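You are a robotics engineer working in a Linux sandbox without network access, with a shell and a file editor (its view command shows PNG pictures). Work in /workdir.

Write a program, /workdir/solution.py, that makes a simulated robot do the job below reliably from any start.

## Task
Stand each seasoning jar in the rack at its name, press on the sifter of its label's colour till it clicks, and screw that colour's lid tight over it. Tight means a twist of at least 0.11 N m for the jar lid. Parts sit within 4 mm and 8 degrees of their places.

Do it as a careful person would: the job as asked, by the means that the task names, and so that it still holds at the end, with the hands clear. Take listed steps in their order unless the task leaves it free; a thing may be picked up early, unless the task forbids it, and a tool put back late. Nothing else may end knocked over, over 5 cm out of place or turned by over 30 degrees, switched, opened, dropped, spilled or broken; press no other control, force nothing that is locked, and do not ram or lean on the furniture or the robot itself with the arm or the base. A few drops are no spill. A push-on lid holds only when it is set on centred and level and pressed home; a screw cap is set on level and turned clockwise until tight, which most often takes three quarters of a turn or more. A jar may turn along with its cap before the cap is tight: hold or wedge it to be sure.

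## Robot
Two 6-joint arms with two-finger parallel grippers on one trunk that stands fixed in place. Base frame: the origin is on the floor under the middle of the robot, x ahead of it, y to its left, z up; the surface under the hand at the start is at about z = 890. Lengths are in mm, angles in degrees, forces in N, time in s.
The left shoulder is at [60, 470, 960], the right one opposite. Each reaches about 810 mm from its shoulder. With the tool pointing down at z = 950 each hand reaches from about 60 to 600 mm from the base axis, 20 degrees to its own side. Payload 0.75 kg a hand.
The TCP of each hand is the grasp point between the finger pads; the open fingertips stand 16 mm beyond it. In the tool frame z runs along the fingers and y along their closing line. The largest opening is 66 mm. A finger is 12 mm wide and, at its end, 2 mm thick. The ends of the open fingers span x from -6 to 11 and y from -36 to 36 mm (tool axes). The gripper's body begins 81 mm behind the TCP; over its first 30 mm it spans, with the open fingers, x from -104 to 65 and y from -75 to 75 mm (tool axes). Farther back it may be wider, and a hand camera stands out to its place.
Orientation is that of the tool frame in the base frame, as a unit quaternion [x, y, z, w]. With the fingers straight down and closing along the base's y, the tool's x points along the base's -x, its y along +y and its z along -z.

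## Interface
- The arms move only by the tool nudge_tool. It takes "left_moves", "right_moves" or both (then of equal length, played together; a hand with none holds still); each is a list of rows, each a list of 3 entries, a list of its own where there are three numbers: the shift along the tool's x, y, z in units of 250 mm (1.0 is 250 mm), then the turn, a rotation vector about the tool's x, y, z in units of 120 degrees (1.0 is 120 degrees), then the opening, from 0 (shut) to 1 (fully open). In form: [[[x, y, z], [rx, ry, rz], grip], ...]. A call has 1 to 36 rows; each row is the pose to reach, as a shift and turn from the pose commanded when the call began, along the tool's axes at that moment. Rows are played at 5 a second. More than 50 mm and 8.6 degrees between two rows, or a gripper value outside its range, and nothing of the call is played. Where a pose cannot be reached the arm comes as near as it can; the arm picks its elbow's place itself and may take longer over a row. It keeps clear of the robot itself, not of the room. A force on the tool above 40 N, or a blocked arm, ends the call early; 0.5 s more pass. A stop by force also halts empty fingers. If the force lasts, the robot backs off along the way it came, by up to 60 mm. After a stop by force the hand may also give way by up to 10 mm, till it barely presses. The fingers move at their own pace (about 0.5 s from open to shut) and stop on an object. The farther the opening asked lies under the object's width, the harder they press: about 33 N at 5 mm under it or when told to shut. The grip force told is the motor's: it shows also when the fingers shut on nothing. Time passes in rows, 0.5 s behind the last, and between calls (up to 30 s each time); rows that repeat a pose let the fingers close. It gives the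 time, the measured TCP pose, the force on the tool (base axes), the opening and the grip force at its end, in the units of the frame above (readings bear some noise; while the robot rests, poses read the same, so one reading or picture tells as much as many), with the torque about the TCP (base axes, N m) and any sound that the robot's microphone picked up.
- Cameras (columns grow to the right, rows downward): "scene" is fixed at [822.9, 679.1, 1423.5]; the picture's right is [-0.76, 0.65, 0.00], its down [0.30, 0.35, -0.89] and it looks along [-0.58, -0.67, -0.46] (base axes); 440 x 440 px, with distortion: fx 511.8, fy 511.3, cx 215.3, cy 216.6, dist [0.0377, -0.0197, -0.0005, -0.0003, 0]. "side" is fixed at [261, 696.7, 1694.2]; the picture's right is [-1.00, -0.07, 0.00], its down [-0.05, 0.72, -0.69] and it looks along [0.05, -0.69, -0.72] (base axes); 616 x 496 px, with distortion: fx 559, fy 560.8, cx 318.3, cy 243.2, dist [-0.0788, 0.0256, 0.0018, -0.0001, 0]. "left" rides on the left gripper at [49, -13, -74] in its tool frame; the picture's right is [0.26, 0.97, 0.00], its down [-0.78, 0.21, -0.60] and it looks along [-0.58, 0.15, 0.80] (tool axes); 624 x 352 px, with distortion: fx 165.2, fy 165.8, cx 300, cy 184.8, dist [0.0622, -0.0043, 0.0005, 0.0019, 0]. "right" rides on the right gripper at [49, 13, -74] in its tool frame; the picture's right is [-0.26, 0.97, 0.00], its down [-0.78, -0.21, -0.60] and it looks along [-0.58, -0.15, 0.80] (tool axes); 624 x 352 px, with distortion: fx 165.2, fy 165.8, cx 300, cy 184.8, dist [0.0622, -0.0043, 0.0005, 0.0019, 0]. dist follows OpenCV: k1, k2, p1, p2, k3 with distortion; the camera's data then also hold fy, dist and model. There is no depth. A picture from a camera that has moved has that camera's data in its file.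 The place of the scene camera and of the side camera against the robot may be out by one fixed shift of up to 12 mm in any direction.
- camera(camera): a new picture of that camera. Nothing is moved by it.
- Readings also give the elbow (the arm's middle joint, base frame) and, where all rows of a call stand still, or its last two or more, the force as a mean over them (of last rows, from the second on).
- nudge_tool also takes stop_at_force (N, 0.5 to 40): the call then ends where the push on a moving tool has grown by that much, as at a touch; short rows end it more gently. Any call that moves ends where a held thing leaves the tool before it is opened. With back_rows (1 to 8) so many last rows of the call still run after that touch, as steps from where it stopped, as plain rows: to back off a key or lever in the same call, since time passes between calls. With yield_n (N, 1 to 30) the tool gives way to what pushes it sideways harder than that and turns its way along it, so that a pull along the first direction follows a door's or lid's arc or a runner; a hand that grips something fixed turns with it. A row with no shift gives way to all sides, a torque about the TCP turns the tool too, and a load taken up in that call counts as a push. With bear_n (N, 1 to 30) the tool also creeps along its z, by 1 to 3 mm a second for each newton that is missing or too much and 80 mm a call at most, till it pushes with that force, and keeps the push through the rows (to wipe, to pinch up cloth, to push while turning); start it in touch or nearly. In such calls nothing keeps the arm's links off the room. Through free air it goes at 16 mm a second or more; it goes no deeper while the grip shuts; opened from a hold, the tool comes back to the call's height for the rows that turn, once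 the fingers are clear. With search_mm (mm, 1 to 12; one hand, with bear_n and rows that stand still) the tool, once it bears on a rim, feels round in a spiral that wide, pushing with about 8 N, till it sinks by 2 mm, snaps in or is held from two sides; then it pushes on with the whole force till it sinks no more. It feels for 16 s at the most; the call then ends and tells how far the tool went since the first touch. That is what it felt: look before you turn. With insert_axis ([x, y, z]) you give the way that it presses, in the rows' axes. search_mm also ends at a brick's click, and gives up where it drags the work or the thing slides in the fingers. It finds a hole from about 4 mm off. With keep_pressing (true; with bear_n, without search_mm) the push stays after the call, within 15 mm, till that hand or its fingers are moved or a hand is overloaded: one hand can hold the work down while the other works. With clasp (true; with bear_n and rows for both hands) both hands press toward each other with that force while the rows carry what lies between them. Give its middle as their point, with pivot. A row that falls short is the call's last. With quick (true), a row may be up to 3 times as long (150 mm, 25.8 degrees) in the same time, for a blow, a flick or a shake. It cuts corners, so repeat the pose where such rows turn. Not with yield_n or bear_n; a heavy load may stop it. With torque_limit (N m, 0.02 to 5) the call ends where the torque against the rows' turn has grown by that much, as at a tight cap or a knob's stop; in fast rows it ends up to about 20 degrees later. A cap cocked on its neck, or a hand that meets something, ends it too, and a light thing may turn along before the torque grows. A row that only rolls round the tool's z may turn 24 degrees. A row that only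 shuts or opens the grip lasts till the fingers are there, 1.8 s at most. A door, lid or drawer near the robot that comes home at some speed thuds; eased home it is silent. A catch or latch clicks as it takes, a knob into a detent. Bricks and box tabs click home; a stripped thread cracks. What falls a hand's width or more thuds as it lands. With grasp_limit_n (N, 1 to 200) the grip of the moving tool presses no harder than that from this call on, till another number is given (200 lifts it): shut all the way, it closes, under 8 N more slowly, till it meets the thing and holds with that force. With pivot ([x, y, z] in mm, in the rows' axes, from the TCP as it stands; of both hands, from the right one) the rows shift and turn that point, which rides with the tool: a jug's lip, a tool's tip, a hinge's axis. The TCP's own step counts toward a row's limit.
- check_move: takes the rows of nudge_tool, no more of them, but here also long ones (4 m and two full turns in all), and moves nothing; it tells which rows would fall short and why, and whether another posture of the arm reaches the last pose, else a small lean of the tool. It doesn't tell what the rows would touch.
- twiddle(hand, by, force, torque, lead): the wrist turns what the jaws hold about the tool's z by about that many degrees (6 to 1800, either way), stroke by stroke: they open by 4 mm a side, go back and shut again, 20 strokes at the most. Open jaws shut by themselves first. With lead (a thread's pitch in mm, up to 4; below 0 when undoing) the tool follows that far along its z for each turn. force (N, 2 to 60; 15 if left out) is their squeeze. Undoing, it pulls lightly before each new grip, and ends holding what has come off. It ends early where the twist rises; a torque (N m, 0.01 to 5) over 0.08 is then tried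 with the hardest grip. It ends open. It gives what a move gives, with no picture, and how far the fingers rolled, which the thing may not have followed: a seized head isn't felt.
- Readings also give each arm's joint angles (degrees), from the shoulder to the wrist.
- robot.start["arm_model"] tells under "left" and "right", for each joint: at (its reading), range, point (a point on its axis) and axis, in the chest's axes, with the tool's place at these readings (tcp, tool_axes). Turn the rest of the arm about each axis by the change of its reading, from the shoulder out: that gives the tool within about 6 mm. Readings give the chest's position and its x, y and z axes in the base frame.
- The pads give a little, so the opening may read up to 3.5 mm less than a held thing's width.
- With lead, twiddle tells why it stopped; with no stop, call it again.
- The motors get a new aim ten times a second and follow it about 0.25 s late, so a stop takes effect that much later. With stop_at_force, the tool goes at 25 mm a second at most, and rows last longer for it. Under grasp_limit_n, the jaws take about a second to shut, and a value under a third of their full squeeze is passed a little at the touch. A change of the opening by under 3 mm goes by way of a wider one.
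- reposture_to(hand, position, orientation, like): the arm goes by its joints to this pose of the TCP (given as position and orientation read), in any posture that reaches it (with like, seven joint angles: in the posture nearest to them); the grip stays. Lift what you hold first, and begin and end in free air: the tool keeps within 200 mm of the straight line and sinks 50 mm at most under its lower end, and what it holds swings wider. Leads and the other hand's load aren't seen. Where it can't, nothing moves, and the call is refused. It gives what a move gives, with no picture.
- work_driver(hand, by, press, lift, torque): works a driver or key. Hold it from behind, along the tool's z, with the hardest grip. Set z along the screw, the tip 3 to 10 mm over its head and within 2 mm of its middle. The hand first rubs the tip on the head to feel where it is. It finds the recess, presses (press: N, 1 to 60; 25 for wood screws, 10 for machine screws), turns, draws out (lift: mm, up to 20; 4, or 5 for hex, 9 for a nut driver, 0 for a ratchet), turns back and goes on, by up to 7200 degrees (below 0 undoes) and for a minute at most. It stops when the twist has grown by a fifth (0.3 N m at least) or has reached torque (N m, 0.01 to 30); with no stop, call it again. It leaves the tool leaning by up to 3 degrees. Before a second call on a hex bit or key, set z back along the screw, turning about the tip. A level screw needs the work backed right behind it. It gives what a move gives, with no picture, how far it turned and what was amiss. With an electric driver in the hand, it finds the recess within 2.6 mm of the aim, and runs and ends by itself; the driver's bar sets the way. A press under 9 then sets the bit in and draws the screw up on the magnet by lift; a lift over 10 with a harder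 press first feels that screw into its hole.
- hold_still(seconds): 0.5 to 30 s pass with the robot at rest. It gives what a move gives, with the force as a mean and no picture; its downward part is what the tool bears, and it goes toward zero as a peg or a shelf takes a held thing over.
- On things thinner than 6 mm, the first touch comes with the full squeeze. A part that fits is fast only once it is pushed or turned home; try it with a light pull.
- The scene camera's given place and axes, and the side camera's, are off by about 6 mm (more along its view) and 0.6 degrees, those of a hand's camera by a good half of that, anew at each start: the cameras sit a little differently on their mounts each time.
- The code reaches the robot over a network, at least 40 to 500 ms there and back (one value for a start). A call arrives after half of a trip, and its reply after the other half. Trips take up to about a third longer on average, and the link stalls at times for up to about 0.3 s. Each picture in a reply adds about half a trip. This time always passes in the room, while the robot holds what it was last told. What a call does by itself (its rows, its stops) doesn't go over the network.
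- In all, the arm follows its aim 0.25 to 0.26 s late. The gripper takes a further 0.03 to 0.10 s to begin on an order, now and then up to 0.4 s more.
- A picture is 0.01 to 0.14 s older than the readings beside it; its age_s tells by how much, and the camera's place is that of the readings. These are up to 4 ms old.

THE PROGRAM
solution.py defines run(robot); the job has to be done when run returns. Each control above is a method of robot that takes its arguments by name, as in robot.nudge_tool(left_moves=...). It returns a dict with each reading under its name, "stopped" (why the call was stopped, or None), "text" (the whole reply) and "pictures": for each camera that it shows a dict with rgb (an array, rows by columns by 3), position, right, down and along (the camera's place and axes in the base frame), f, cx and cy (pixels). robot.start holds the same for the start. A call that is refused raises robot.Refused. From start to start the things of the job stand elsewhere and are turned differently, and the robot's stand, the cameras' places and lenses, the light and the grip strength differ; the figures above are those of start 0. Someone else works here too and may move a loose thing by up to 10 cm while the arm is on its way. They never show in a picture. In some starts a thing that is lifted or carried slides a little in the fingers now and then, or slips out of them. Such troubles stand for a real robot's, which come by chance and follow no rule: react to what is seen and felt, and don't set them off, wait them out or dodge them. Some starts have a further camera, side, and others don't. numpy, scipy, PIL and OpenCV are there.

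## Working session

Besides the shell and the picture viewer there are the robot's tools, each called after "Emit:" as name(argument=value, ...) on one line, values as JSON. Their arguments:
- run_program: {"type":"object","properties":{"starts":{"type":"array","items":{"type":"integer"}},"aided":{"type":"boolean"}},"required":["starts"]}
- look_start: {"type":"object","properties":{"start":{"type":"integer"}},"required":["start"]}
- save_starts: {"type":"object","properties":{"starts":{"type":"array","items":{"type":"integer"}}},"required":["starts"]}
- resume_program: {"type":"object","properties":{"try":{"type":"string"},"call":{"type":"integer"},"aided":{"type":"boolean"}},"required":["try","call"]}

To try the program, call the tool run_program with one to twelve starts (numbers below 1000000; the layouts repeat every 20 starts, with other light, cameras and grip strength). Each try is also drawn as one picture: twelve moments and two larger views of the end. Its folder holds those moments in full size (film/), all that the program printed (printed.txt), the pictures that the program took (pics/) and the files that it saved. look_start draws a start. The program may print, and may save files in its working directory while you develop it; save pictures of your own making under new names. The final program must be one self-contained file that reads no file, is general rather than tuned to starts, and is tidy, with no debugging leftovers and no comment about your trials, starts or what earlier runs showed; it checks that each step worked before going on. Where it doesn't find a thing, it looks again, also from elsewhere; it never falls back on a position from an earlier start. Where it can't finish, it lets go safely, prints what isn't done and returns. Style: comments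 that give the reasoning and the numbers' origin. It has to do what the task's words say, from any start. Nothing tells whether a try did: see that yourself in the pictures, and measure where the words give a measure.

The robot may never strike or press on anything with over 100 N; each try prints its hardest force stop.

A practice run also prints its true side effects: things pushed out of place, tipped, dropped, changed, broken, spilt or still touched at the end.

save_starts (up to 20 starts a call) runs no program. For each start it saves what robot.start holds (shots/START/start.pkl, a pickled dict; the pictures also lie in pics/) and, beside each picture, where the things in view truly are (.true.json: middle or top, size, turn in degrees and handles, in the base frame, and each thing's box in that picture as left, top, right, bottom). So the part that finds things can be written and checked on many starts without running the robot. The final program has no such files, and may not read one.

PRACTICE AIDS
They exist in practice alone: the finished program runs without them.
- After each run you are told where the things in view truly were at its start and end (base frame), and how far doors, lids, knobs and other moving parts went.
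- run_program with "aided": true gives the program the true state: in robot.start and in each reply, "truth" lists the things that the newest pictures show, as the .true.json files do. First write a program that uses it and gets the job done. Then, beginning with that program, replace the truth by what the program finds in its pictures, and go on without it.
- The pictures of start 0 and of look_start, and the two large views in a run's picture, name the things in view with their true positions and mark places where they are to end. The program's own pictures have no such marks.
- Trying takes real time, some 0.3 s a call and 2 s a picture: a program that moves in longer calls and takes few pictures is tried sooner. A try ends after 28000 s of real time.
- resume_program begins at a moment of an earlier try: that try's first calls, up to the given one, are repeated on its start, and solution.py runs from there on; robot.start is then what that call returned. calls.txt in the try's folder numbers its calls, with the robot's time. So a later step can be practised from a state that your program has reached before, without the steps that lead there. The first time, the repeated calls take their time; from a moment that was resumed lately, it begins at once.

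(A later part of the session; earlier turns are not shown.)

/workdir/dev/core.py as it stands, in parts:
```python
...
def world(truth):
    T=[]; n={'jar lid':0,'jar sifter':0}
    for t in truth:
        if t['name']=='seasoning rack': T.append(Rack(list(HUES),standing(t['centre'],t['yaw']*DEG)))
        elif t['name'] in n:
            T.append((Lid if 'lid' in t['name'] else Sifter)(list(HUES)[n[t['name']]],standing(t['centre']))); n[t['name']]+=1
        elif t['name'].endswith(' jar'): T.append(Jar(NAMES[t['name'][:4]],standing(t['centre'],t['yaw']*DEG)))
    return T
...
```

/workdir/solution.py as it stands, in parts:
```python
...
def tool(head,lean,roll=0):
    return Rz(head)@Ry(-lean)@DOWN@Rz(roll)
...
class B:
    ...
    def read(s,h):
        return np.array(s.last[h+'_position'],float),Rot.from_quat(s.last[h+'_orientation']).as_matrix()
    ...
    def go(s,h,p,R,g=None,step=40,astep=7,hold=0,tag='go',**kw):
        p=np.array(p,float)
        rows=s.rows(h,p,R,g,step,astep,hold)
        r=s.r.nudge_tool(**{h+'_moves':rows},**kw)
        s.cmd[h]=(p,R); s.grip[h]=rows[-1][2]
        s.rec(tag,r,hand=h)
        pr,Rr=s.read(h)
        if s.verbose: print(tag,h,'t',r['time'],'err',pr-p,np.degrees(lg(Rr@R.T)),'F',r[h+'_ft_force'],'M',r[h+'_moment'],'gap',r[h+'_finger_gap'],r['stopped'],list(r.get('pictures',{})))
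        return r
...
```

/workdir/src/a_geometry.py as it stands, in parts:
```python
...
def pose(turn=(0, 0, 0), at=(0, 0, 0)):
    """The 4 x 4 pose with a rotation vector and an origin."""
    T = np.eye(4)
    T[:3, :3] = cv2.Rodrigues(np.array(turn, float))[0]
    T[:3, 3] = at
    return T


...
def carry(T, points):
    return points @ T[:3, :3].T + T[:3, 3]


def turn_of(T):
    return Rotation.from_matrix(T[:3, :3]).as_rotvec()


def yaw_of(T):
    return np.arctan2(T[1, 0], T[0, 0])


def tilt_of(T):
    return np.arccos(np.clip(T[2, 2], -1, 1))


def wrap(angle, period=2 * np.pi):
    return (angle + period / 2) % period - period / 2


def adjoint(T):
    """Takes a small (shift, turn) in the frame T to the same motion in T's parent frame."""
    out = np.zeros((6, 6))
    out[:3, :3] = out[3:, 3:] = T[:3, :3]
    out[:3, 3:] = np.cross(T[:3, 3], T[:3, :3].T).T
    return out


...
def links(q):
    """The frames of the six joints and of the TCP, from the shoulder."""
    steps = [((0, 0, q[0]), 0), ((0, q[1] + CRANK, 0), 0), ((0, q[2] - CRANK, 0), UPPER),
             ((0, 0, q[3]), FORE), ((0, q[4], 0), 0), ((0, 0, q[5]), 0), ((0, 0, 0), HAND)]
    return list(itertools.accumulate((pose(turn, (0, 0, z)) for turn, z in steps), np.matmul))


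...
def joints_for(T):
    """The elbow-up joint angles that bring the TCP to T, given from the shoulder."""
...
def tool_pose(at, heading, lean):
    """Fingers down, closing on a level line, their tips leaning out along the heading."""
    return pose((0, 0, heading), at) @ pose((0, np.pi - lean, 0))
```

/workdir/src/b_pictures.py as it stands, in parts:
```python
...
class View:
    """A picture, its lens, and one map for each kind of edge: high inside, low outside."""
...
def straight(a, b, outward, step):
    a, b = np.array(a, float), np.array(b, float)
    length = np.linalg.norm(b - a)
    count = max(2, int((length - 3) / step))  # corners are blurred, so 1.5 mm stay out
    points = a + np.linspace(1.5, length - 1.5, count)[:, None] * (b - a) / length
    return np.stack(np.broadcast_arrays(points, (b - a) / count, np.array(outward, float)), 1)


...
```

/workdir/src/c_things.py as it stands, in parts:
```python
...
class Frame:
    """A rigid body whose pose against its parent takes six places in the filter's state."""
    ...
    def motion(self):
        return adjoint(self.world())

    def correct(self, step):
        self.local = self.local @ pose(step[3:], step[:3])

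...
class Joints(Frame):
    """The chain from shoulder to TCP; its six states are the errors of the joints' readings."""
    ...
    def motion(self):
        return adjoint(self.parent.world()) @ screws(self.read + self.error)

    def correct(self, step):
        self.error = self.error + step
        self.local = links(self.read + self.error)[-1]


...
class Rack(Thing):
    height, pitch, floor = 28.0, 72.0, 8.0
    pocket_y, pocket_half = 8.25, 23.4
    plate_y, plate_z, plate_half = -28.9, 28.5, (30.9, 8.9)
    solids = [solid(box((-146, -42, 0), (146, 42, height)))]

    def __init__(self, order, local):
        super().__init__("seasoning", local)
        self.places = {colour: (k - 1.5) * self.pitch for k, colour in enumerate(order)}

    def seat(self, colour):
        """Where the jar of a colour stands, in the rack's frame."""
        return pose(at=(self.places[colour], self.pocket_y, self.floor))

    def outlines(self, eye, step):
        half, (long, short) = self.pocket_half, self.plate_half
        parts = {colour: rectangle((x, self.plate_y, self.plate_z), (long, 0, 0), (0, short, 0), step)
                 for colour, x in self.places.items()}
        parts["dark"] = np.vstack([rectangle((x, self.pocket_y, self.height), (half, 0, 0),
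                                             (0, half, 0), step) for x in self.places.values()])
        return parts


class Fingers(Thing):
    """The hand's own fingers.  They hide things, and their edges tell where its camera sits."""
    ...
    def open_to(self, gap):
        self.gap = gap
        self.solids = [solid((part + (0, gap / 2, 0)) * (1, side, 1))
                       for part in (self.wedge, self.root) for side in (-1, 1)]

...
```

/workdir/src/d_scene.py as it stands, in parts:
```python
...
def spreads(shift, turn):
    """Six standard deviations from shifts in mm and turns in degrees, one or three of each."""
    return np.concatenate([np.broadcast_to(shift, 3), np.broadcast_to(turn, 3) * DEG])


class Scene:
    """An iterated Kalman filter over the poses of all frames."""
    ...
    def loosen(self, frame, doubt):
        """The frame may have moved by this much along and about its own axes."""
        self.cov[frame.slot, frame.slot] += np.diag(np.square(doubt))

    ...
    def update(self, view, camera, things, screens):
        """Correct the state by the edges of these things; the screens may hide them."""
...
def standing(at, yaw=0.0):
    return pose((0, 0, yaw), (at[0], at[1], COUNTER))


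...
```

```bash
cd /workdir/src; cat > e_arm.py <<'E'
# -------------------------------------------------------------------------------------- arms

OPEN = 66.0  # the largest opening
REACH = 596.0  # shoulder to wrist; the elbow is straight at 606
# The joints' springs (N mm per radian), and how exactly each comes to rest on a small step.
STIFFNESS = np.array([43, 265, 227, 10.4, 37.1, 10.4]) * 1000
SCATTER = np.array([0.1, 0.2, 0.2, 0.08, 0.08, 0.12]) * DEG


def give(q):
    """How far each joint sags below its aim, and the half width of its friction's dead band.

    Both were measured by comparing aims and readings.  Shoulder and elbow bear the part of the
    arm's weight that the motors don't make up for, and their friction grows with it.
    """
    frames = links(q)
    down = np.cross(frames[1][:3, 1], (0, 0, 1))  # a lever along this turns the joints downward
    elbow = down @ (1.48 * frames[2][:3, 2] + 1.5 * frames[6][:3, 2] - 1.62 * frames[6][:3, 0])
    shoulder = elbow + 3.57 * down @ frames[1][:3, 2]
    sag = -np.array([0, shoulder, elbow, 0, 0, 0]) * 1000 / STIFFNESS
    band = [0.22, 0.14 + 0.096 * abs(shoulder), 0.14 + 0.118 * abs(elbow), 0.16, 0.16, 0.28]
    return sag, np.array(band) * DEG


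def read_pose(reply, side):
    T = pose(at=reply[side + "_position"])
    T[:3, :3] = Rotation.from_quat(reply[side + "_orientation"]).as_matrix()
    return T


def blend(a, b, share):
    """The pose that share of the way from a to b."""
    T = pose(turn_of(b @ inv(a)) * share) @ a
    T[:3, 3] = a[:3, 3] + (b[:3, 3] - a[:3, 3]) * share
    return T


def raised(T, by):
    return pose(at=(0, 0, by)) @ T


class Arm:
    """One arm, moved by where its hand truly is.  Sag and friction are allowed for by joint."""

    def __init__(self, robot, side, scene):
        self.robot, self.side, self.scene = robot, side, scene
        # The errors to expect: 2 to 6 degrees at the hand and some 3 mm in the camera's mount,
        # by the task; the hand's own frame takes the encoders' rounding, anew after each move.
        self.base = scene.add(Frame(None, pose(at=SHOULDER[side])), spreads(4, (0.4, 0.4, 0)))
        self.joints = scene.add(Joints(self.base), np.full(6, 3 * DEG))
        self.tool = scene.add(Frame(self.joints), np.zeros(6))
        mount = inv(read_pose(robot.start, side)) @ View(robot.start["pictures"][side]).pose
        self.camera = scene.add(Frame(self.tool, mount), spreads(3, 0.35))
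        self.fingers = Fingers(self.tool)
        self.take(robot.start)
        self.aim = self.joints.read + give(self.joints.read)[0]
        self.opening, self.load = OPEN, None

    def take(self, reply):
        """Take over the readings of a reply."""
        before = self.tool.world()
        self.joints.read = joints_for(pose(at=-SHOULDER[self.side]) @ read_pose(reply, self.side))
        self.joints.correct(np.zeros(6))
        self.fingers.open_to(reply[self.side + "_finger_gap"])
        self.scene.put(self.tool, self.joints, np.eye(4), spreads(0.25, 0.06))
        # The errors change a little with posture, the more the farther the arm has gone.
        gone = np.linalg.norm((self.tool.world() - before)[:3] * (150, 150, 150, 1))
        self.scene.loosen(self.joints, np.full(6, 0.003 * np.sqrt(gone) * DEG))
        self.reply = reply

    def stretch(self, T):
        """The distance from shoulder to wrist with the TCP at T."""
        return np.linalg.norm(T[:3, 3] - HAND * T[:3, 2] - self.base.local[:3, 3])

    def bearing(self, at):
        return np.arctan2(*(at[:2] - SHOULDER[self.side][:2])[::-1])

    def within_reach(self, T):
        """T, drawn level toward the shoulder as far as the arm's length demands."""
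        wrist = T[:3, 3] - HAND * T[:3, 2] - self.base.local[:3, 3]
        spare = np.sqrt((REACH + 3) ** 2 - wrist[2] ** 2) / np.hypot(*wrist[:2]) - 1
        return pose(at=np.append(wrist[:2] * min(spare, 0), 0)) @ T

    def readings_for(self, T):
        local = inv(self.base.local) @ self.within_reach(T) @ inv(self.tool.local)
        return joints_for(local) - self.joints.error

    def wind_up(self):
        """How far each joint's aim pulls on it now."""
        return self.aim - self.joints.read - give(self.joints.read)[0]

    def play(self, aims, opening=None, free=True, **options):
        """Send the joints' aims as rows.  Free: the hand touches nothing at the end."""
        self.opening = self.opening if opening is None else opening
        for first in range(0, len(aims), 36):
            start, rows = inv(links(self.aim)[-1]), []
            for self.aim in aims[first:first + 36]:
                T = start @ links(self.aim)[-1]
                rows.append([(T[:3, 3] / 250).tolist(), (turn_of(T) / DEG / 120).tolist(),
                             self.opening / OPEN])
            self.take(self.robot.nudge_tool(**{self.side + "_moves": rows}, **options))
            if self.reply["stopped"]:
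                break
        if free or self.reply["stopped"]:
            # A free joint rests within its dead band, so any more is an error of the reckoning.
            pull, band = self.wind_up(), give(self.joints.read)[1]
            self.aim = self.aim - pull + np.clip(pull, -band, band)
        return not self.reply["stopped"]

    def aims_along(self, poses, push=0.0):
        """Aims that lead through the poses, pressing down with a force (N) at the TCP."""
        q, pull, aims = self.joints.read, self.wind_up(), []
        for T, force in zip(poses, np.broadcast_to(push, len(poses))):
            q, before = self.readings_for(T), q
            sag, band = give(q)
            pull = np.clip(pull + 4 * (q - before), -band, band)
            aims.append(q + sag + pull + self.pressing(T, force))
        return aims

    def pressing(self, T, force):
        """What the joints' aims must lead by, to press straight down at T."""
        wrench = np.array([0, 0, -force, *np.cross(T[:3, 3], (0, 0, -force))])
        return self.joints.motion().T @ wrench / STIFFNESS

    def go(self, *way, pace=32.0, opening=None, free=True):
        """Go straight from pose to pose, easing in and out, by at most pace mm a row."""
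        poses = []
        for a, b in zip((self.tool.world(),) + way, way):
            size = max(np.linalg.norm(b[:3, 3] - a[:3, 3]), np.linalg.norm(turn_of(b @ inv(a))) * 330)
            count = int(np.ceil(1.5 * size / pace))
            poses += [blend(a, b, s * s * (3 - 2 * s)) for s in np.arange(1, count + 1) / max(count, 1)]
        return self.play(self.aims_along(poses + [way[-1]]), opening, free)

    def grip(self, opening, free=True, **options):
        """Move the fingers alone."""
        return self.play([self.aim] * 2, opening, free, **options)

    def step(self, change):
        """Turn some joints by small angles, and ease the others off so that they stay put."""
        q = self.joints.read + change
        sag, band = give(q)
        aim = q + sag + np.where(change != 0, np.sign(change) * band, 0.4 * self.wind_up())
        count = 1 + int(np.abs(aim - self.aim).max() / (0.7 * DEG))
        return list(np.linspace(self.aim, aim, count + 1)[1:]) + [aim]

    def settle(self, body, goal, tolerance):
        """Bring the hand, or what it holds, to a pose within tolerances along the goal's axes.

        Each joint that moves stops a little off, so each try moves only the set of joints that
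        is likely to leave the least error.  Returns that error, in tolerances.
        """
        for attempt in range(7):
            now = body.world()
            miss = np.append(goal[:3, 3] - now[:3, 3], turn_of(goal @ inv(now)))
            scale = np.kron(np.eye(2), goal[:3, :3].T) / tolerance[:, None]
            miss, J = scale @ miss, scale @ adjoint(pose(at=-now[:3, 3])) @ self.joints.motion()
            if np.abs(miss).max() < 1 or attempt == 6:
                return np.abs(miss).max()
            options = []
            for used in itertools.product((0, 1), repeat=6):
                # The damping keeps the steps short where the arm is nearly straight.
                K = J * used
                change = np.linalg.solve(K.T @ K + np.eye(6) / (4 * DEG) ** 2, K.T @ miss) * used
                if any(used):
                    options.append((np.sum((miss - J @ change) ** 2) + np.sum((K * SCATTER) ** 2), change))
            self.play(self.step(min(options, key=lambda option: option[0])[1]))

    def shoulder_arc(self, T, rise):
        """T turned about the shoulder's level axis until it is higher by rise (mm).

        The counter is about as high as the shoulder, so this one joint moves the hand nearly
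        straight up and down, while friction holds all that the other five have lined up.
        """
        out = T[:3, 3] - self.base.local[:3, 3]
        axis = np.cross(out, (0, 0, 1)) / np.hypot(*out[:2])
        hub = self.base.local[:3, 3]
        return pose(axis * rise / np.hypot(*out[:2]), hub) @ pose(at=-hub) @ T

    def dip(self, by, free=True):
        """Lower the hand by the shoulder alone."""
        lever = np.hypot(*(self.tool.world()[:2, 3] - self.base.local[:2, 3]))
        return self.play(self.step(np.array([0, by / lever, 0, 0, 0, 0])), free=free)


E
cd ../dev; cat > rec.py <<'E'
import pickle as _pk
np.set_printoptions(precision=2,suppress=True,linewidth=200)
class Rec:
    def __init__(s,r):
        s.r=r; s.start=r.start; s.log=[]; s.Refused=r.Refused; s.truth={}; s.note(r.start)
    def note(s,r): s.last_truth=r.get('truth',getattr(s,'last_truth',None))
    def __getattr__(s,name):
        f=getattr(s.r,name)
        def call(**kw):
            r=f(**kw); s.note(r)
            c=dict(r); c['pictures']={k:{a:b for a,b in p.items() if a!='rgb'} for k,p in r.get('pictures',{}).items()}
            s.log.append((name,kw,c)); return r
        return call
    def save(s,**kw): _pk.dump(dict(start=s.start,log=s.log,**kw),open('log.pkl','wb'))
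NAMES={'chil':'red','sesa':'yellow','seaw':'green','sea ':'blue'}
def world(truth):
    T=[]; n={'jar lid':0,'jar sifter':0}
    for t in truth:
        if t['name']=='seasoning rack': T.append(Rack(list(HUES),standing(t['centre'],t['yaw']*DEG)))
        elif t['name'] in n:
            T.append((Lid if 'lid' in t['name'] else Sifter)(list(HUES)[n[t['name']]],standing(t['centre']))); n[t['name']]+=1
        elif t['name'].endswith(' jar'): T.append(Jar(NAMES[t['name'][:4]],standing(t['centre'],t['yaw']*DEG)))
    return T
def brief(T): return '(%.1f %.1f %.1f y%.1f t%.1f)'%(*T[:3,3],yaw_of(T)/DEG,tilt_of(T)/DEG)
E
cat > x1.py <<'E'
PINCH=np.array([4,0,10.])
def grasp(at,heading,lean): return tool_pose(at,heading,lean*DEG)@pose(at=-PINCH)
class X:
    def __init__(s,robot):
        s.r=Rec(robot); s.sc=Scene(); s.arms={h:Arm(s.r,h,s.sc) for h in SHOULDER}
        s.T=world(robot.start['truth'])
        for t in s.T: s.sc.add(t,spreads((2,2,0),(0,0,1)))
        s.by={str(t):t for t in s.T}; s.rack=s.by['seasoning rack']
    def look(s,a,tag=''):
        v=View(s.r.camera(camera=a.side)['pictures'][a.side])
        if not a.load: s.sc.update(v,a.camera,[a.fingers],[])
        near=[t for t in s.T if np.linalg.norm(t.world()[:3,3]-a.camera.world()[:3,3])<(280 if isinstance(t,Jar) else 450)]
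        s.sc.update(v,a.camera,near,s.T+[a.fingers])
        print(len(s.r.log),'look',tag,' '.join('%s%s%d'%(t.colour[0],type(t).__name__[0],t.seen*10) for t in near if t.shown>.3),('| load '+brief(a.load.world())+' '+s.tru(a.load)) if a.load else '')
    def tru(s,t):
        n={'Jar':{'red':'chilli','yellow':'sesame','green':'seaweed','blue':'sea salt'}[t.colour]+' jar','Lid':'jar lid','Sifter':'jar sifter'}[type(t).__name__]
        c=carry(t.world(),np.array([0,0,t.height/2])); L=[u for u in s.r.last_truth if u['name']==n]
        if not L: return '-'
        u=min(L,key=lambda u:np.linalg.norm(c-u['centre'])); return 'est-true %s yaw %s tilt %s'%((c-u['centre']).round(1),u['yaw'],u.get('tilt'))
    def say(s,a,tag):
        r=a.reply; h=a.side; print(len(s.r.log),tag,'tcp',a.tool.world()[:3,3].round(1),'load',brief(a.load.world()) if a.load else '','gap',r[h+'_finger_gap'],'F',r[h+'_ft_force'],'Mz',r[h+'_moment'][2],r['stopped'] or '',[l for l in r['text'].split('\n') if not l.startswith(('left','right','time','chest'))])
    def park(s,a):
        p=np.array([300,380 if a.side=='left' else -380,1080]); now=a.tool.world(); a.go(raised(now,max(0,1080-now[2,3])),tool_pose(p,a.bearing(p),10*DEG))
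    def pick(s,a,t,heading,lean,z):
        G=lambda:grasp(t.world()[:3,3]+(0,0,z),heading,lean)
        now=a.tool.world(); top=max(now[2,3],1030); a.go(raised(now,top-now[2,3]),raised(G(),top-G()[2,3]),raised(G(),45),opening=OPEN)
        s.look(a,'hover'); print('settle',a.settle(a.tool,raised(G(),40),spreads((3,2,3),2)))
        a.go(G(),pace=15); s.say(a,'down'); s.look(a,'at'); print('want',G()[:3,3],'settle',a.settle(a.tool,G(),spreads((1.5,1.5,1.5),1.5)))
        a.grip(0); s.say(a,'shut'); a.load=t
        s.sc.put(t,a.tool,inv(a.tool.world())@t.world(),spreads(2,3)); s.look(a,'held')
        a.go(raised(a.tool.world(),25),pace=15); s.say(a,'lifted'); s.sc.loosen(t,spreads(1,2)); s.look(a,'lifted')
    def release(s,a,gap=OPEN):
        t=a.load; W=t.world(); a.grip(gap); a.load=None; s.sc.put(t,None,W,spreads(1.5,2))
    def align(s,a,goal,rise,tol=(.5,.5,2)):
        t=a.load
        for k in range(4):
            g=a.shoulder_arc(goal(),rise); n=len(s.r.log)
            e=a.settle(t,g,spreads(tol,(1.2,1.2,.8 if isinstance(t,Jar) else 5))); s.look(a,'align e=%.1f n=%d'%(e,len(s.r.log)-n))
            d=inv(a.shoulder_arc(goal(),rise))@t.world(); print('    miss',d[:3,3],turn_of(d)/DEG)
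            if np.abs(d[:2,3]).max()<.6 and tilt_of(d)<2*DEG: break
    def bring(s,a,goal,rise,top):
        t=a.load; H=lambda r:raised(goal(),r)@inv(t.local); now=a.tool.world()
        a.go(raised(now,top-t.world()[2,3]),H(top-goal()[2,3]),H(rise+14)); s.say(a,'over'); s.sc.loosen(t,spreads(1,2)); s.look(a,'over')
        a.go(a.shoulder_arc(goal(),rise)@inv(t.local),pace=10)
def run(robot):
    x=X(robot)
    try:
        L,R=x.arms['left'],x.arms['right']; x.park(R); x.park(L)
        for p,hd,ln in (((360,150,1090),-30,10),((400,80,1060),-70,30),((380,200,1050),0,25)):
            L.go(tool_pose(p,hd*DEG,ln*DEG)); x.look(L,'cal')
        jar=x.by['yellow jar']; seat=lambda:x.rack.world()@x.rack.seat('yellow')
        hb=L.bearing(seat()[:3,3]); ha0=L.bearing(jar.world()[:3,3]); ha=ha0+wrap(hb+yaw_of(jar.world())-yaw_of(seat())-ha0,np.pi/2)
        x.pick(L,jar,ha,25,70); quarter=np.round((yaw_of(jar.world())+hb-ha-yaw_of(seat()))/(np.pi/2))*np.pi/2
        goal=lambda:seat()@pose((0,0,quarter),(0,0,20))
        x.bring(L,goal,6,990); x.align(L,goal,6)
        L.dip(14,free=False); x.say(L,'dip'); x.look(L,'dip')
        for k in range(4):
            L.go(raised(L.tool.world(),-5),pace=5,free=False); x.say(L,'deeper')
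        x.look(L,'seated'); x.release(L,55); x.look(L,'released'); print(brief(jar.world()),x.tru(jar))
        L.go(raised(L.tool.world(),40),pace=15); x.look(L,'up'); print(brief(jar.world()),x.tru(jar))
        sf=x.by['yellow sifter']; x.pick(L,sf,L.bearing(sf.world()[:3,3]),25,9)
        turn=hb-L.bearing(sf.world()[:3,3])+yaw_of(sf.world())
        goal=lambda:pose((0,0,turn),carry(jar.world(),np.array([0,0,78.])))
        x.bring(L,goal,5,990); x.align(L,goal,5)
        L.dip(9,free=False); x.say(L,'dip'); x.look(L,'dip')
        a0=L.aim
        for f in (3,6,10,14,18,23,28):
            L.play([a0+L.pressing(L.tool.world(),f)]*3,free=False); x.say(L,'press %d'%f)
        x.look(L,'pressed'); L.play([a0]*3,free=False); x.say(L,'eased'); x.release(L,55); L.go(raised(L.tool.world(),30),pace=15); x.look(L,'up'); print(brief(sf.world()),x.tru(sf))
    finally: x.r.save()
E
cat ../src/[a-e]_*.py rec.py x1.py > ../solution.py
```

```text
(no output)
```

Emit:
run_program(starts=[0], aided=true)

```text
start 0: the program crashed; ended at 75 s after 61 calls; force stops 0; side effects: sj jar1 is still touched; sj sifter1 is still touched; picture: runs/007_start0/film.png
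truly, at the start (base frame, mm): seasoning rack middle [447.0, -4.0, 904.0], turned -89.0 degrees; chilli jar middle [443.0, 215.0, 929.0], turned 124.0 degrees; sesame jar middle [342.0, 308.0, 929.0], turned 76.0 degrees; seaweed jar middle [440.0, 344.0, 929.0], turned 161.0 degrees; sea salt jar middle [308.0, 219.0, 929.0], turned 67.0 degrees; jar sifter middle [344.0, -75.0, 896.0], turned -99.0 degrees; jar lid middle [351.0, -388.0, 904.0], turned 124.0 degrees; jar sifter middle [350.0, 134.0, 896.0], turned 35.0 degrees; jar lid middle [466.0, -209.0, 904.0], turned -31.0 degrees; jar sifter middle [327.0, -150.0, 896.0], turned 1.0 degrees; jar lid middle [342.0, -243.0, 904.0], turned 75.0 degrees; jar sifter middle [339.0, 0.0, 896.0], turned 7.0 degrees; jar lid middle [428.0, -314.0, 904.0], turned 103.0 degrees; teaspoon middle [520.0, 250.0, 897.0], turned -90.0 degrees; cereal bowl middle [590.0, -180.0, 921.0], turned -90.0 degrees; kitchen scale tare button middle [554.0, -45.0, 909.0], slid to -0.0 (shut 0.0, open 2.0)
truly, at the end (base frame, mm): seasoning rack middle [447.0, -4.0, 904.0], turned -89.0 degrees; chilli jar middle [443.0, 215.0, 929.0], turned 124.0 degrees; sesame jar middle [453.0, 33.0, 939.0], turned 90.0 degrees; seaweed jar middle [440.0, 344.0, 929.0], turned 161.0 degrees; sea salt jar middle [308.0, 219.0, 929.0], turned 67.0 degrees; jar sifter middle [344.0, -75.0, 896.0], turned -99.0 degrees; jar lid middle [351.0, -388.0, 904.0], turned 124.0 degrees; jar sifter middle [453.0, 33.0, 976.0], turned 33.0 degrees; jar lid middle [466.0, -209.0, 904.0], turned -31.0 degrees; jar sifter middle [327.0, -150.0, 896.0], turned 1.0 degrees; jar lid middle [342.0, -243.0, 904.0], turned 75.0 degrees; jar sifter middle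 [339.0, 0.0, 896.0], turned 7.0 degrees; jar lid middle [428.0, -314.0, 904.0], turned 103.0 degrees; kitchen scale tare button middle [554.0, -45.0, 909.0], slid to -0.0 (shut 0.0, open 2.0); kitchen scale middle [640.0, 10.0, 899.0], turned -90.0 degrees; teaspoon middle [520.0, 250.0, 897.0], turned -90.0 degrees
truly, parts that move: kitchen scale tare button slides from 0 (shut) to 2 (open) mm: -0 at the start, -0 to -0 on the way, -0 at the end; kettle lid turns from 0 (shut) to 82 (open) degrees: -0 at the start, -0 to -0 on the way, -0 at the end; kettle switch turns from 0 (shut) to 14 (open) degrees: 0 at the start, 0 to 0 on the way, 0 at the end
.0) gap 34.8 F [-10.4, 9.2, -4.3] Mz -0.07  []
47 look over sR9 rS10 yS9 gS9 gL8 | load (454.4 32.3 996.4 y1.5 t0.8) est-true [ 0.4 -0.7 -0.1] yaw 36.0 tilt 2
50 look align e=0.7 n=1 sR9 yJ9 rS10 yS8 gS8 gL8 | load (455.7 31.9 981.6 y0.9 t0.2) est-true [ 0.6 -1.1  0.1] yaw 35.0 tilt 1
    miss [ 0.37  0.57 -1.34] [ 0.41  0.09 -0.6 ]
51 dip tcp [454.5  32.2 995.9] load (455.5 31.1 976.6 y0.7 t0.2) gap 34.8 F [-4.7, 7.2, -1.3] Mz -0.06  []
52 look dip sR9 yJ9 rS9 yS10 gS7 gL8 | load (455.6 31.2 976.4 y0.6 t0.3) est-true [ 0.6 -0.9 -0.1] yaw 35.0 tilt 2
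53 press 3 tcp [454.5  32.1 991.5] load (455.5 31.2 972.1 y0.7 t0.7) gap 34.8 F [1.4, -1.0, 4.3] Mz -0.04  []
54 press 6 tcp [454.3  32.8 989.3] load (455.1 32.0 969.9 y0.6 t1.2) gap 34.7 F [0.5, 0.1, 4.9] Mz -0.02  ['heard: snap']
55 press 10 tcp [454.2  32.5 989.1] load (455.2 31.6 969.7 y0.6 t0.9) gap 34.7 F [6.3, -7.5, 12.4] Mz -0.01  []
56 press 14 tcp [453.9  32.7 989.1] load (454.9 31.9 969.7 y0.5 t1.1) gap 34.7 F [5.9, -6.7, 15.4] Mz -0.04  []
57 press 18 tcp [453.6  33.2 989.2] load (454.5 32.4 969.8 y0.5 t1.3) gap 34.7 F [1.3, -0.5, 16.1] Mz -0.02  []
58 press 23 tcp [453.4  33.6 988.9] load (454.2 32.9 969.5 y0.6 t1.6) gap 34.7 F [2.0, -1.0, 19.3] Mz -0.03  []
59 press 28 tcp [452.4  34.7 986.4] load (453.1 34.1 967.0 y0.8 t2.2) gap 34.7 F [-1.8, -0.1, 20.6] Mz 0.07  []
60 look pressed sR9 yJ2 rS9 yS1 gS9 | load (453.1 33.6 967.2 y0.7 t2.1) est-true [ 0.2  0.4 -3.3] yaw 33.0 tilt 0
Traceback (most recent call last):
  File "solution.py", line 902, in run
    x.look(L,'pressed'); L.play([a0]*3,free=False); x.say(L,'eased'); x.release(L,55); L.go(raised(L.tool.world(),30),pace=15); x.look(L,'up'); print(brief(sf.world()),x.tru(sf))
                         ~~~~~~^^^^^^^^^^^^^^^^^^^
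  File "solution.py", line 726, in play
    self.take(self.robot.nudge_tool(**{self.side + "_moves": rows}, **options))
              ~~~~~~~~~~~~~~~~~~~~~^^^^^^^^^^^^^^^^^^^^^^^^^^^^^^^^^^^^^^^^^^^
  File "solution.py", line 819, in call
    r=f(**kw); s.note(r)
Refused: row 1 steps farther than a row can; nothing moved
```

```bash
cd /workdir; head -48 runs/007_start0/printed.txt | cut -c1-190; cd runs/007_start0; python3 - <<'E'
import cv2,numpy as np,glob
f=sorted(glob.glob('pics/0*_left.png'))[4:]; print([x[5:8] for x in f])
f=[f[i] for i in (1,3,5,7,8,12,15,16,17,18) if i<len(f)]
ims=[cv2.imread(x)[:230,60:564] for x in f]
if len(ims)%2: ims.append(ims[-1])
cv2.imwrite('/tmp/a.png',np.vstack([np.hstack(ims[i:i+2]) for i in range(0,len(ims),2)]))
E
```

```text
4 look cal sR8 rS10 yS7 gS10 bS9 
6 look cal sR8 rS10 yL10 gS8 bS7 
8 look cal sR9 rJ7 yJ8 
10 look hover sR5 rJ5 gJ6 bJ6 yS10 
settle 0.4012496012373234
12 down tcp [341.8 308.5 969.9] load  gap 65.6 F [0.2, -1.5, 3.1] Mz 0.01  []
13 look at sR4 rJ4 yJ9 gJ6 bJ6 
want [341.8  308.97 970.75] settle 0.6110875572520819
14 shut tcp [341.5 308.7 969.5] load  gap 35.7 F [0.6, -1.3, 2.8] Mz 0.05  []
15 look held sR5 rJ6 yJ8 gJ6 bJ8 | load (342.2 308.5 889.2 y75.9 t0.5) est-true [ 0.2  0.2 -0.8] yaw 76.0 tilt 0
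16 lifted tcp [340.7 309.5 992.1] load (340.3 309.5 911.8 y75.3 t1.0) gap 35.7 F [0.0, -1.7, -5.8] Mz -0.01  []
17 look lifted sR6 yJ7 gJ5 bJ7 | load (340.6 309.6 911.6 y75.5 t0.9) est-true [ 0.1  0.3 -1.4] yaw 75.0 tilt 0
18 over tcp [ 458.2   35.5 1016.6] load (459.1 35.2 936.0 y91.3 t0.3) gap 35.7 F [11.8, -11.1, 1.0] Mz -0.09  []
19 look over sR9 yJ8 gS9 gL7 | load (458.6 35.7 933.8 y91.5 t0.6) est-true [ 0.6  0.3 -0.2] yaw 91.0 tilt 1
23 look align e=0.6 n=2 sR9 yJ8 rS9 gS8 gL8 | load (455.0 31.7 922.9 y90.5 t0.5) est-true [-0.2  0.  -0.1] yaw 90.0 tilt 1
    miss [-0.15 -0.03 -1.1 ] [ 0.09 -0.05 -0.15]
24 dip tcp [454.   33.5 992.4] load (454.3 33.7 911.9 y90.5 t0.6) gap 35.7 F [-7.2, 6.6, -2.8] Mz 0.0  []
25 look dip sR9 yJ9 rS9 gS7 gL7 | load (454.3 33.5 911.4 y90.4 t0.6) est-true [0.5 0.1 0.4] yaw 90.0 tilt 0
26 deeper tcp [453.4  33.2 985.9] load (453.8 33.4 905.3 y90.4 t0.6) gap 35.7 F [3.7, -3.3, 2.2] Mz -0.04  []
27 deeper tcp [453.4  33.2 980.5] load (453.9 33.1 899.9 y90.5 t0.5) gap 35.7 F [6.5, -6.7, 6.5] Mz -0.02  []
28 deeper tcp [454.   32.4 980.3] load (455.2 31.7 899.7 y90.4 t0.3) gap 35.7 F [5.0, -5.4, 8.1] Mz -0.02  []
29 deeper tcp [454.9  31.9 980.3] load (456.9 30.5 899.8 y90.3 t1.0) gap 35.7 F [5.7, -5.5, 8.8] Mz -0.06  []
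30 look seated sR9 yJ8 rS10 gS8 | load (456.4 30.3 900.0 y90.3 t1.1) est-true [ 0.8 -0.3  0. ] yaw 90.0 tilt 0
32 look released sR8 yJ8 rS10 gS7 
(455.5 31.4 900.3 y90.2 t0.2) est-true [0.3 0.3 0.3] yaw 90.0 tilt 0
34 look up sR8 gS9 gL8 
(455.5 31.4 900.3 y90.2 t0.2) est-true [0.4 0.4 0.3] yaw 90.0 tilt 0
36 look hover sR5 rJ7 yJ6 yS9 yL4 
settle 0.62119845827114
38 down tcp [349.3 135.6 907.8] load  gap 66.1 F [0.1, -0.5, 3.6] Mz 0.08  []
39 look at sR4 yJ6 yS9 yL4 
want [350.03 134.88 909.75] settle 0.6426347709511284
42 shut tcp [349.5 134.7 908.7] load  gap 34.8 F [2.4, -3.0, 0.1] Mz 0.0  []
43 look held sR5 yJ7 yS9 | load (351.1 133.5 889.6 y0.1 t1.9) est-true [ 1.  -0.5 -0.9] yaw 35.0 tilt 0
44 lifted tcp [350.  134.  933.9] load (351.4 132.7 914.7 y0.3 t2.0) gap 34.8 F [1.2, -1.0, -4.6] Mz -0.04  []
45 look lifted sR5 rJ8 yJ7 yS9 | load (351.6 132.7 915.0 y0.3 t2.3) est-true [ 1.4 -0.2 -0.5] yaw 35.0 tilt 0
46 over tcp [ 453.5   33.1 1016.2] load (454.5 32.2 997.2 y1.4 t0.0) gap 34.8 F [-10.4, 9.2, -4.3] Mz -0.07  []
47 look over sR9 rS10 yS9 gS9 gL8 | load (454.4 32.3 996.4 y1.5 t0.8) est-true [ 0.4 -0.7 -0.1] yaw 36.0 tilt 2
50 look align e=0.7 n=1 sR9 yJ9 rS10 yS8 gS8 gL8 | load (455.7 31.9 981.6 y0.9 t0.2) est-true [ 0.6 -1.1  0.1] yaw 35.0 tilt 1
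    miss [ 0.37  0.57 -1.34] [ 0.41  0.09 -0.6 ]
51 dip tcp [454.5  32.2 995.9] load (455.5 31.1 976.6 y0.7 t0.2) gap 34.8 F [-4.7, 7.2, -1.3] Mz -0.06  []
52 look dip sR9 yJ9 rS9 yS10 gS7 gL8 | load (455.6 31.2 976.4 y0.6 t0.3) est-true [ 0.6 -0.9 -0.1] yaw 35.0 tilt 2
53 press 3 tcp [454.5  32.1 991.5] load (455.5 31.2 972.1 y0.7 t0.7) gap 34.8 F [1.4, -1.0, 4.3] Mz -0.04  []
54 press 6 tcp [454.3  32.8 989.3] load (455.1 32.0 969.9 y0.6 t1.2) gap 34.7 F [0.5, 0.1, 4.9] Mz -0.02  ['heard: snap']
55 press 10 tcp [454.2  32.5 989.1] load (455.2 31.6 969.7 y0.6 t0.9) gap 34.7 F [6.3, -7.5, 12.4] Mz -0.01  []
56 press 14 tcp [453.9  32.7 989.1] load (454.9 31.9 969.7 y0.5 t1.1) gap 34.7 F [5.9, -6.7, 15.4] Mz -0.04  []
57 press 18 tcp [453.6  33.2 989.2] load (454.5 32.4 969.8 y0.5 t1.3) gap 34.7 F [1.3, -0.5, 16.1] Mz -0.02  []
58 press 23 tcp [453.4  33.6 988.9] load (454.2 32.9 969.5 y0.6 t1.6) gap 34.7 F [2.0, -1.0, 19.3] Mz -0.03  []
['013', '017', '019', '021', '024', '028', '031', '036', '039', '041', '044', '047', '052', '054', '057', '060', '062', '072']
```

View /tmp/a.png

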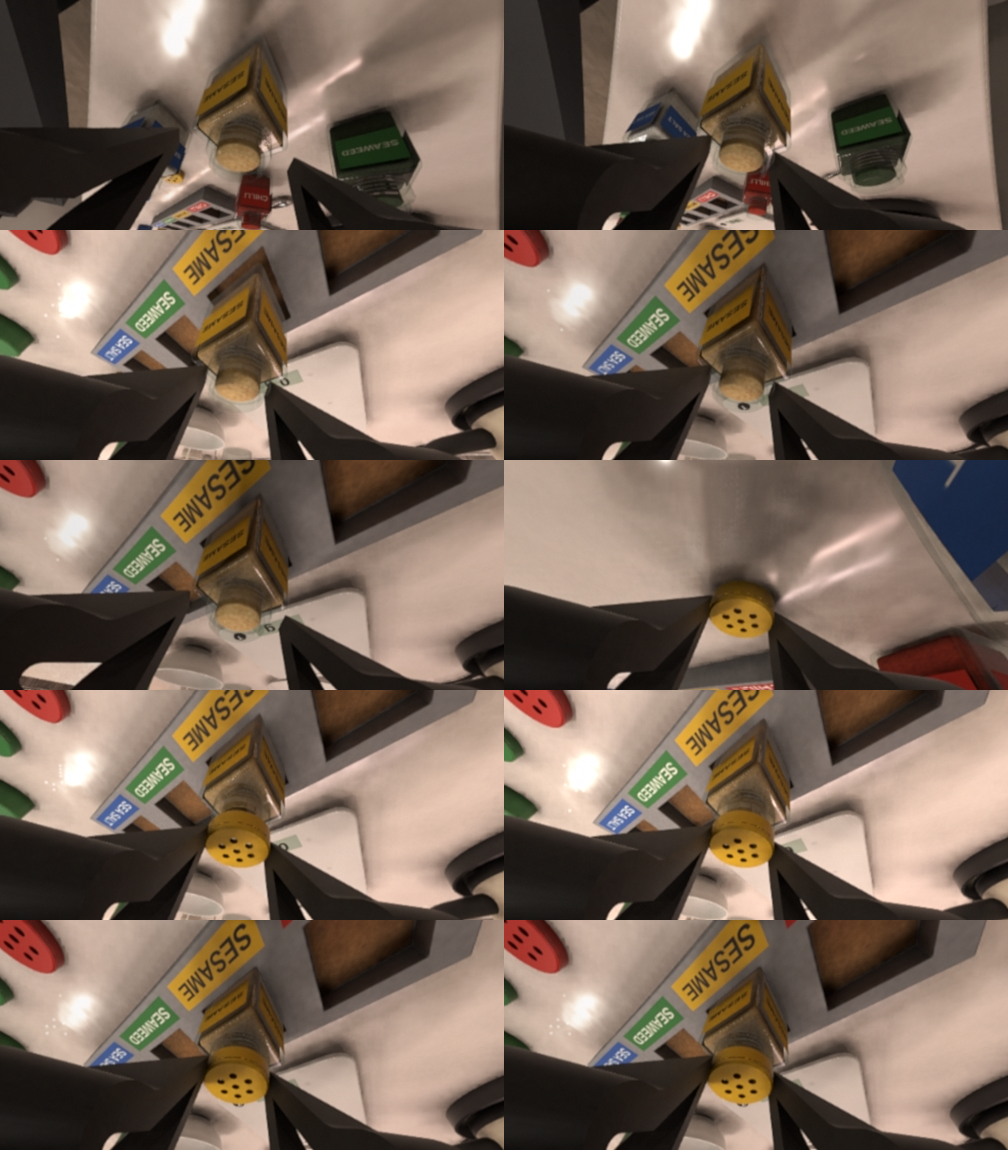

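```bash
cd /workdir/dev; python3 - <<'E'
s=open('rec.py').read()
a=s.index('class Rec'); b=s.index('NAMES=')
s=s[:a]+'''RESUME=None
def _unpack(c):
    c=dict(c); c['pictures']={k:dict(p,rgb=cv2.imdecode(p['png'],1)) for k,p in c.get('pictures',{}).items()}; return c
class Rec:
    def __init__(s,r):
        s.r=r; s.log=[]; s.old=[]; s.last_truth=None
        if RESUME:
            D=_pk.load(open('/workdir/runs/%s/log.pkl'%RESUME[0],'rb')); s.start=D['start']; s.old=D['log'][:RESUME[1]]
        else: s.start=r.start
        s.Refused=r.Refused; s.note(s.start)
    def note(s,r): s.last_truth=r.get('truth',s.last_truth)
    def __getattr__(s,name):
        def call(**kw):
            if len(s.log)<len(s.old):
                e=s.old[len(s.log)]; assert e[0]==name,(len(s.log),e[0],name); s.log.append(e); r=_unpack(e[2]); s.note(r)
                if len(s.log)==len(s.old): print('---- live')
                return r
            r=getattr(s.r,name)(**kw); s.note(r)
            c=dict(r); c['pictures']={k:dict({a:b for a,b in p.items() if a!='rgb'},png=cv2.imencode('.png',p['rgb'])[1]) for k,p in r.get('pictures',{}).items()}
            s.log.append((name,kw,c)); return r
        return call
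    def save(s,**kw): _pk.dump(dict(start=s.start,log=s.log,**kw),open('log.pkl','wb'))
'''+s[b:]
open('rec.py','w').write(s)
s=open('x1.py').read()
s=s.replace("s.T=world(robot.start['truth'])","s.T=world(s.r.start['truth'])").replace("(0,0,20))","(0,0,18))")
a=s.index("        for f in (3,6")
s=s[:a]+'''        for f in (3,6,10):
            L.play([a0+L.pressing(L.tool.world(),f)]*3,free=False); x.say(L,'press %d'%f)
        L.play(list(np.linspace(L.aim,a0,4)),free=False); x.say(L,'eased'); x.release(L,55); L.go(raised(L.tool.world(),30),pace=15); x.look(L,'up'); print(brief(sf.world()),x.tru(sf))
        x.park(L)
        for p,hd,ln in (((360,-150,1090),30,10),((400,-80,1060),70,30),((380,-200,1050),0,25)):
            R.go(tool_pose(p,hd*DEG,ln*DEG)); x.look(R,'cal')
        lid=x.by['yellow lid']; ha=R.bearing(lid.world()[:3,3]); x.pick(R,lid,ha,32,17); hb=R.bearing(jar.world()[:3,3])+25*DEG
        turn=hb-ha+yaw_of(lid.world()); goal=lambda:pose((0,0,turn),carry(jar.world(),np.array([0,0,82.])))
        x.bring(R,goal,4,995); x.align(R,goal,4)
        for k in range(5):
            R.dip(6,free=False); x.say(R,'dip'); print('     ',x.tru(lid))
        x.look(R,'set')
        axis=carry(jar.world(),np.array([0,0,0.]))
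        about=lambda T,a:pose((0,0,a*DEG),axis)@pose(at=-axis)@T
        for stroke in range(8):
            T0=R.tool.world()
            for k in range(1,6):
                R.play(R.aims_along([about(T0,-(k-1)*12-j*3) for j in (1,2,3,4,4)],4),free=False); r=R.reply
                print(len(x.r.log),'turn',k*12,'did %.1f'%(yaw_of(T0@inv(R.tool.world()))/DEG),'z %.1f'%R.tool.world()[2,3],'M',r['right_moment'],'wind',(R.wind_up()/DEG),x.tru(lid)[-22:],r['stopped'] or '',[l for l in r['text'].split('\\n') if 'heard' in l])
            R.play(R.aims_along([R.tool.world()]*2),free=False); R.grip(58,free=False); T1=R.tool.world()
            R.play(R.aims_along([about(T1,a) for a in np.linspace(0,yaw_of(T0@inv(T1))/DEG,11)])); R.settle(R.tool,raised(T0,T1[2,3]-T0[2,3]),spreads((1.5,1.5,2),2)); R.grip(0,free=False)
    finally: x.r.save()
'''
open('x1.py','w').write(s)
E
sed -i 's/height, pitch, floor = 28.0, 72.0, 8.0/height, pitch, floor = 28.0, 72.0, 10.0/' ../src/c_things.py
cat ../src/[a-e]_*.py rec.py x1.py > ../solution.py
```

```text
(no output)
```

Emit:
run_program(starts=[0], aided=true)

```text
start 0: the program ran to its end; ended at 264 s after 192 calls; force stops 0; side effects: sj lid1 is still touched; picture: runs/008_start0/film.png
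truly, at the start (base frame, mm): seasoning rack middle [447.0, -4.0, 904.0], turned -89.0 degrees; chilli jar middle [443.0, 215.0, 929.0], turned 124.0 degrees; sesame jar middle [342.0, 308.0, 929.0], turned 76.0 degrees; seaweed jar middle [440.0, 344.0, 929.0], turned 161.0 degrees; sea salt jar middle [308.0, 219.0, 929.0], turned 67.0 degrees; jar sifter middle [344.0, -75.0, 896.0], turned -99.0 degrees; jar lid middle [351.0, -388.0, 904.0], turned 124.0 degrees; jar sifter middle [350.0, 134.0, 896.0], turned 35.0 degrees; jar lid middle [466.0, -209.0, 904.0], turned -31.0 degrees; jar sifter middle [327.0, -150.0, 896.0], turned 1.0 degrees; jar lid middle [342.0, -243.0, 904.0], turned 75.0 degrees; jar sifter middle [339.0, 0.0, 896.0], turned 7.0 degrees; jar lid middle [428.0, -314.0, 904.0], turned 103.0 degrees; teaspoon middle [520.0, 250.0, 897.0], turned -90.0 degrees; cereal bowl middle [590.0, -180.0, 921.0], turned -90.0 degrees; kitchen scale tare button middle [554.0, -45.0, 909.0], slid to -0.0 (shut 0.0, open 2.0)
truly, at the end (base frame, mm): seasoning rack middle [447.0, -4.0, 904.0], turned -89.0 degrees; chilli jar middle [443.0, 215.0, 929.0], turned 124.0 degrees; sesame jar middle [455.0, 32.0, 939.0], turned 93.0 degrees; seaweed jar middle [440.0, 344.0, 929.0], turned 161.0 degrees; sea salt jar middle [308.0, 219.0, 929.0], turned 67.0 degrees; jar sifter middle [344.0, -75.0, 896.0], turned -99.0 degrees; jar lid middle [351.0, -388.0, 904.0], turned 124.0 degrees; jar sifter middle [456.0, 32.0, 976.0], turned 37.0 degrees; jar lid middle [456.0, 32.0, 975.0], turned -104.0 degrees; jar sifter middle [327.0, -150.0, 896.0], turned 1.0 degrees; jar lid middle [342.0, -243.0, 904.0], turned 75.0 degrees; jar sifter middle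 [339.0, 0.0, 896.0], turned 7.0 degrees; jar lid middle [428.0, -314.0, 904.0], turned 103.0 degrees; kitchen scale tare button middle [554.0, -45.0, 909.0], slid to -0.0 (shut 0.0, open 2.0); kitchen scale middle [640.0, 10.0, 899.0], turned -90.0 degrees; teaspoon middle [520.0, 250.0, 897.0], turned -90.0 degrees
truly, parts that move: kitchen scale tare button slides from 0 (shut) to 2 (open) mm: -0 at the start, -0 to -0 on the way, -0 at the end; kettle lid turns from 0 (shut) to 82 (open) degrees: -0 at the start, -0 to -0 on the way, -0 at the end; kettle switch turns from 0 (shut) to 14 (open) degrees: 0 at the start, 0 to 0 on the way, 0 at the end
 [-0.03, -0.17, 0.16] wind [0.12 0.93 0.51 0.37 0.78 0.22] -1.5] yaw 134.0 tilt 1  []
147 turn 12 did 11.8 z 988.9 M [0.12, 0.13, 0.14] wind [-0.08  0.13  0.19 -0.74  1.06  0.38] -1.5] yaw 122.0 tilt 0  []
148 turn 24 did 23.8 z 988.9 M [-0.11, 0.06, 0.12] wind [ 0.02 -0.01  0.45 -0.57  0.94  0.37] -1.5] yaw 110.0 tilt 0  []
149 turn 36 did 35.7 z 988.8 M [-0.08, -0.07, 0.16] wind [ 0.05  1.22 -0.12 -0.25  0.95  0.37]  -1.5] yaw 98.0 tilt 1  []
150 turn 48 did 47.8 z 989.0 M [-0.12, -0.11, 0.16] wind [ 0.15  1.11  0.16 -0.13  0.82  0.4 ]  -1.3] yaw 86.0 tilt 1  []
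151 turn 60 did 60.0 z 989.1 M [0.06, -0.29, 0.22] wind [ 0.29  0.87  0.72 -0.1   0.59  0.29]  -1.3] yaw 74.0 tilt 1  []
157 turn 12 did 11.6 z 987.8 M [0.26, 0.02, 0.1] wind [-0.03 -0.14  0.78 -0.76  0.36  0.47]  -1.6] yaw 62.0 tilt 0  []
158 turn 24 did 23.6 z 987.6 M [-0.08, 0.2, 0.12] wind [-0.04  0.08  0.29 -0.41  0.88  0.47]  -1.7] yaw 50.0 tilt 0  []
159 turn 36 did 35.5 z 988.0 M [-0.09, -0.02, 0.13] wind [ 0.11  0.72  1.06 -0.55 -0.34  0.88]  -1.3] yaw 38.0 tilt 0  []
160 turn 48 did 47.4 z 987.7 M [0.02, -0.1, 0.14] wind [ 0.16  0.93  0.54 -0.3   0.33  0.94]  -1.6] yaw 26.0 tilt 1  []
161 turn 60 did 59.8 z 987.9 M [0.0, 0.01, 0.15] wind [ 0.21  1.62 -0.75  0.04  1.25  0.18]  -1.4] yaw 14.0 tilt 1  []
172 turn 12 did 11.7 z 983.7 M [0.14, 0.11, 0.08] wind [-0.02  0.03  0.16 -0.68  0.51  0.45] 2 -5.6] yaw 3.0 tilt 0  []
173 turn 24 did 23.6 z 983.7 M [-0.13, 0.14, 0.16] wind [ 0.1  -0.14  0.47 -0.76  0.38  0.63]  -5.7] yaw -9.0 tilt 0  []
174 turn 36 did 35.7 z 983.6 M [-0.04, -0.05, 0.07] wind [ 0.08  0.47  0.12 -0.51 -0.02  0.52] -5.7] yaw -21.0 tilt 0  []
175 turn 48 did 47.8 z 983.5 M [0.06, -0.09, 0.15] wind [ 0.13  0.92  0.25 -0.32  0.16  0.51] -5.9] yaw -33.0 tilt 0  []
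176 turn 60 did 59.6 z 983.2 M [-0.38, 0.07, 0.09] wind [ 0.11  1.01 -0.01  0.05  0.61  0.56] -6.2] yaw -45.0 tilt 0  []
183 turn 12 did 11.7 z 980.3 M [0.2, 0.13, 0.13] wind [ 0.02 -0.39  1.35 -0.78 -0.15  0.39] -8. ] yaw -57.0 tilt 0  []
184 turn 24 did 23.8 z 980.0 M [-0.09, 0.02, 0.14] wind [ 0.04 -0.5   1.49 -0.54 -0.12  0.35] -8.3] yaw -69.0 tilt 0  []
185 turn 36 did 35.6 z 980.6 M [0.13, -0.06, 0.15] wind [ 0.25  0.65  0.45 -0.82  0.05  0.75] -8.7] yaw -81.0 tilt 1  []
186 turn 48 did 47.7 z 980.4 M [0.11, -0.01, 0.14] wind [ 0.25  1.58 -0.63 -0.46  1.    0.53] -8. ] yaw -93.0 tilt 1  []
187 turn 60 did 60.1 z 980.1 M [0.18, -0.07, 0.15] wind [ 0.24  0.93  0.64 -0.04  0.25  0.22] 8.2] yaw -106.0 tilt 1  []
```

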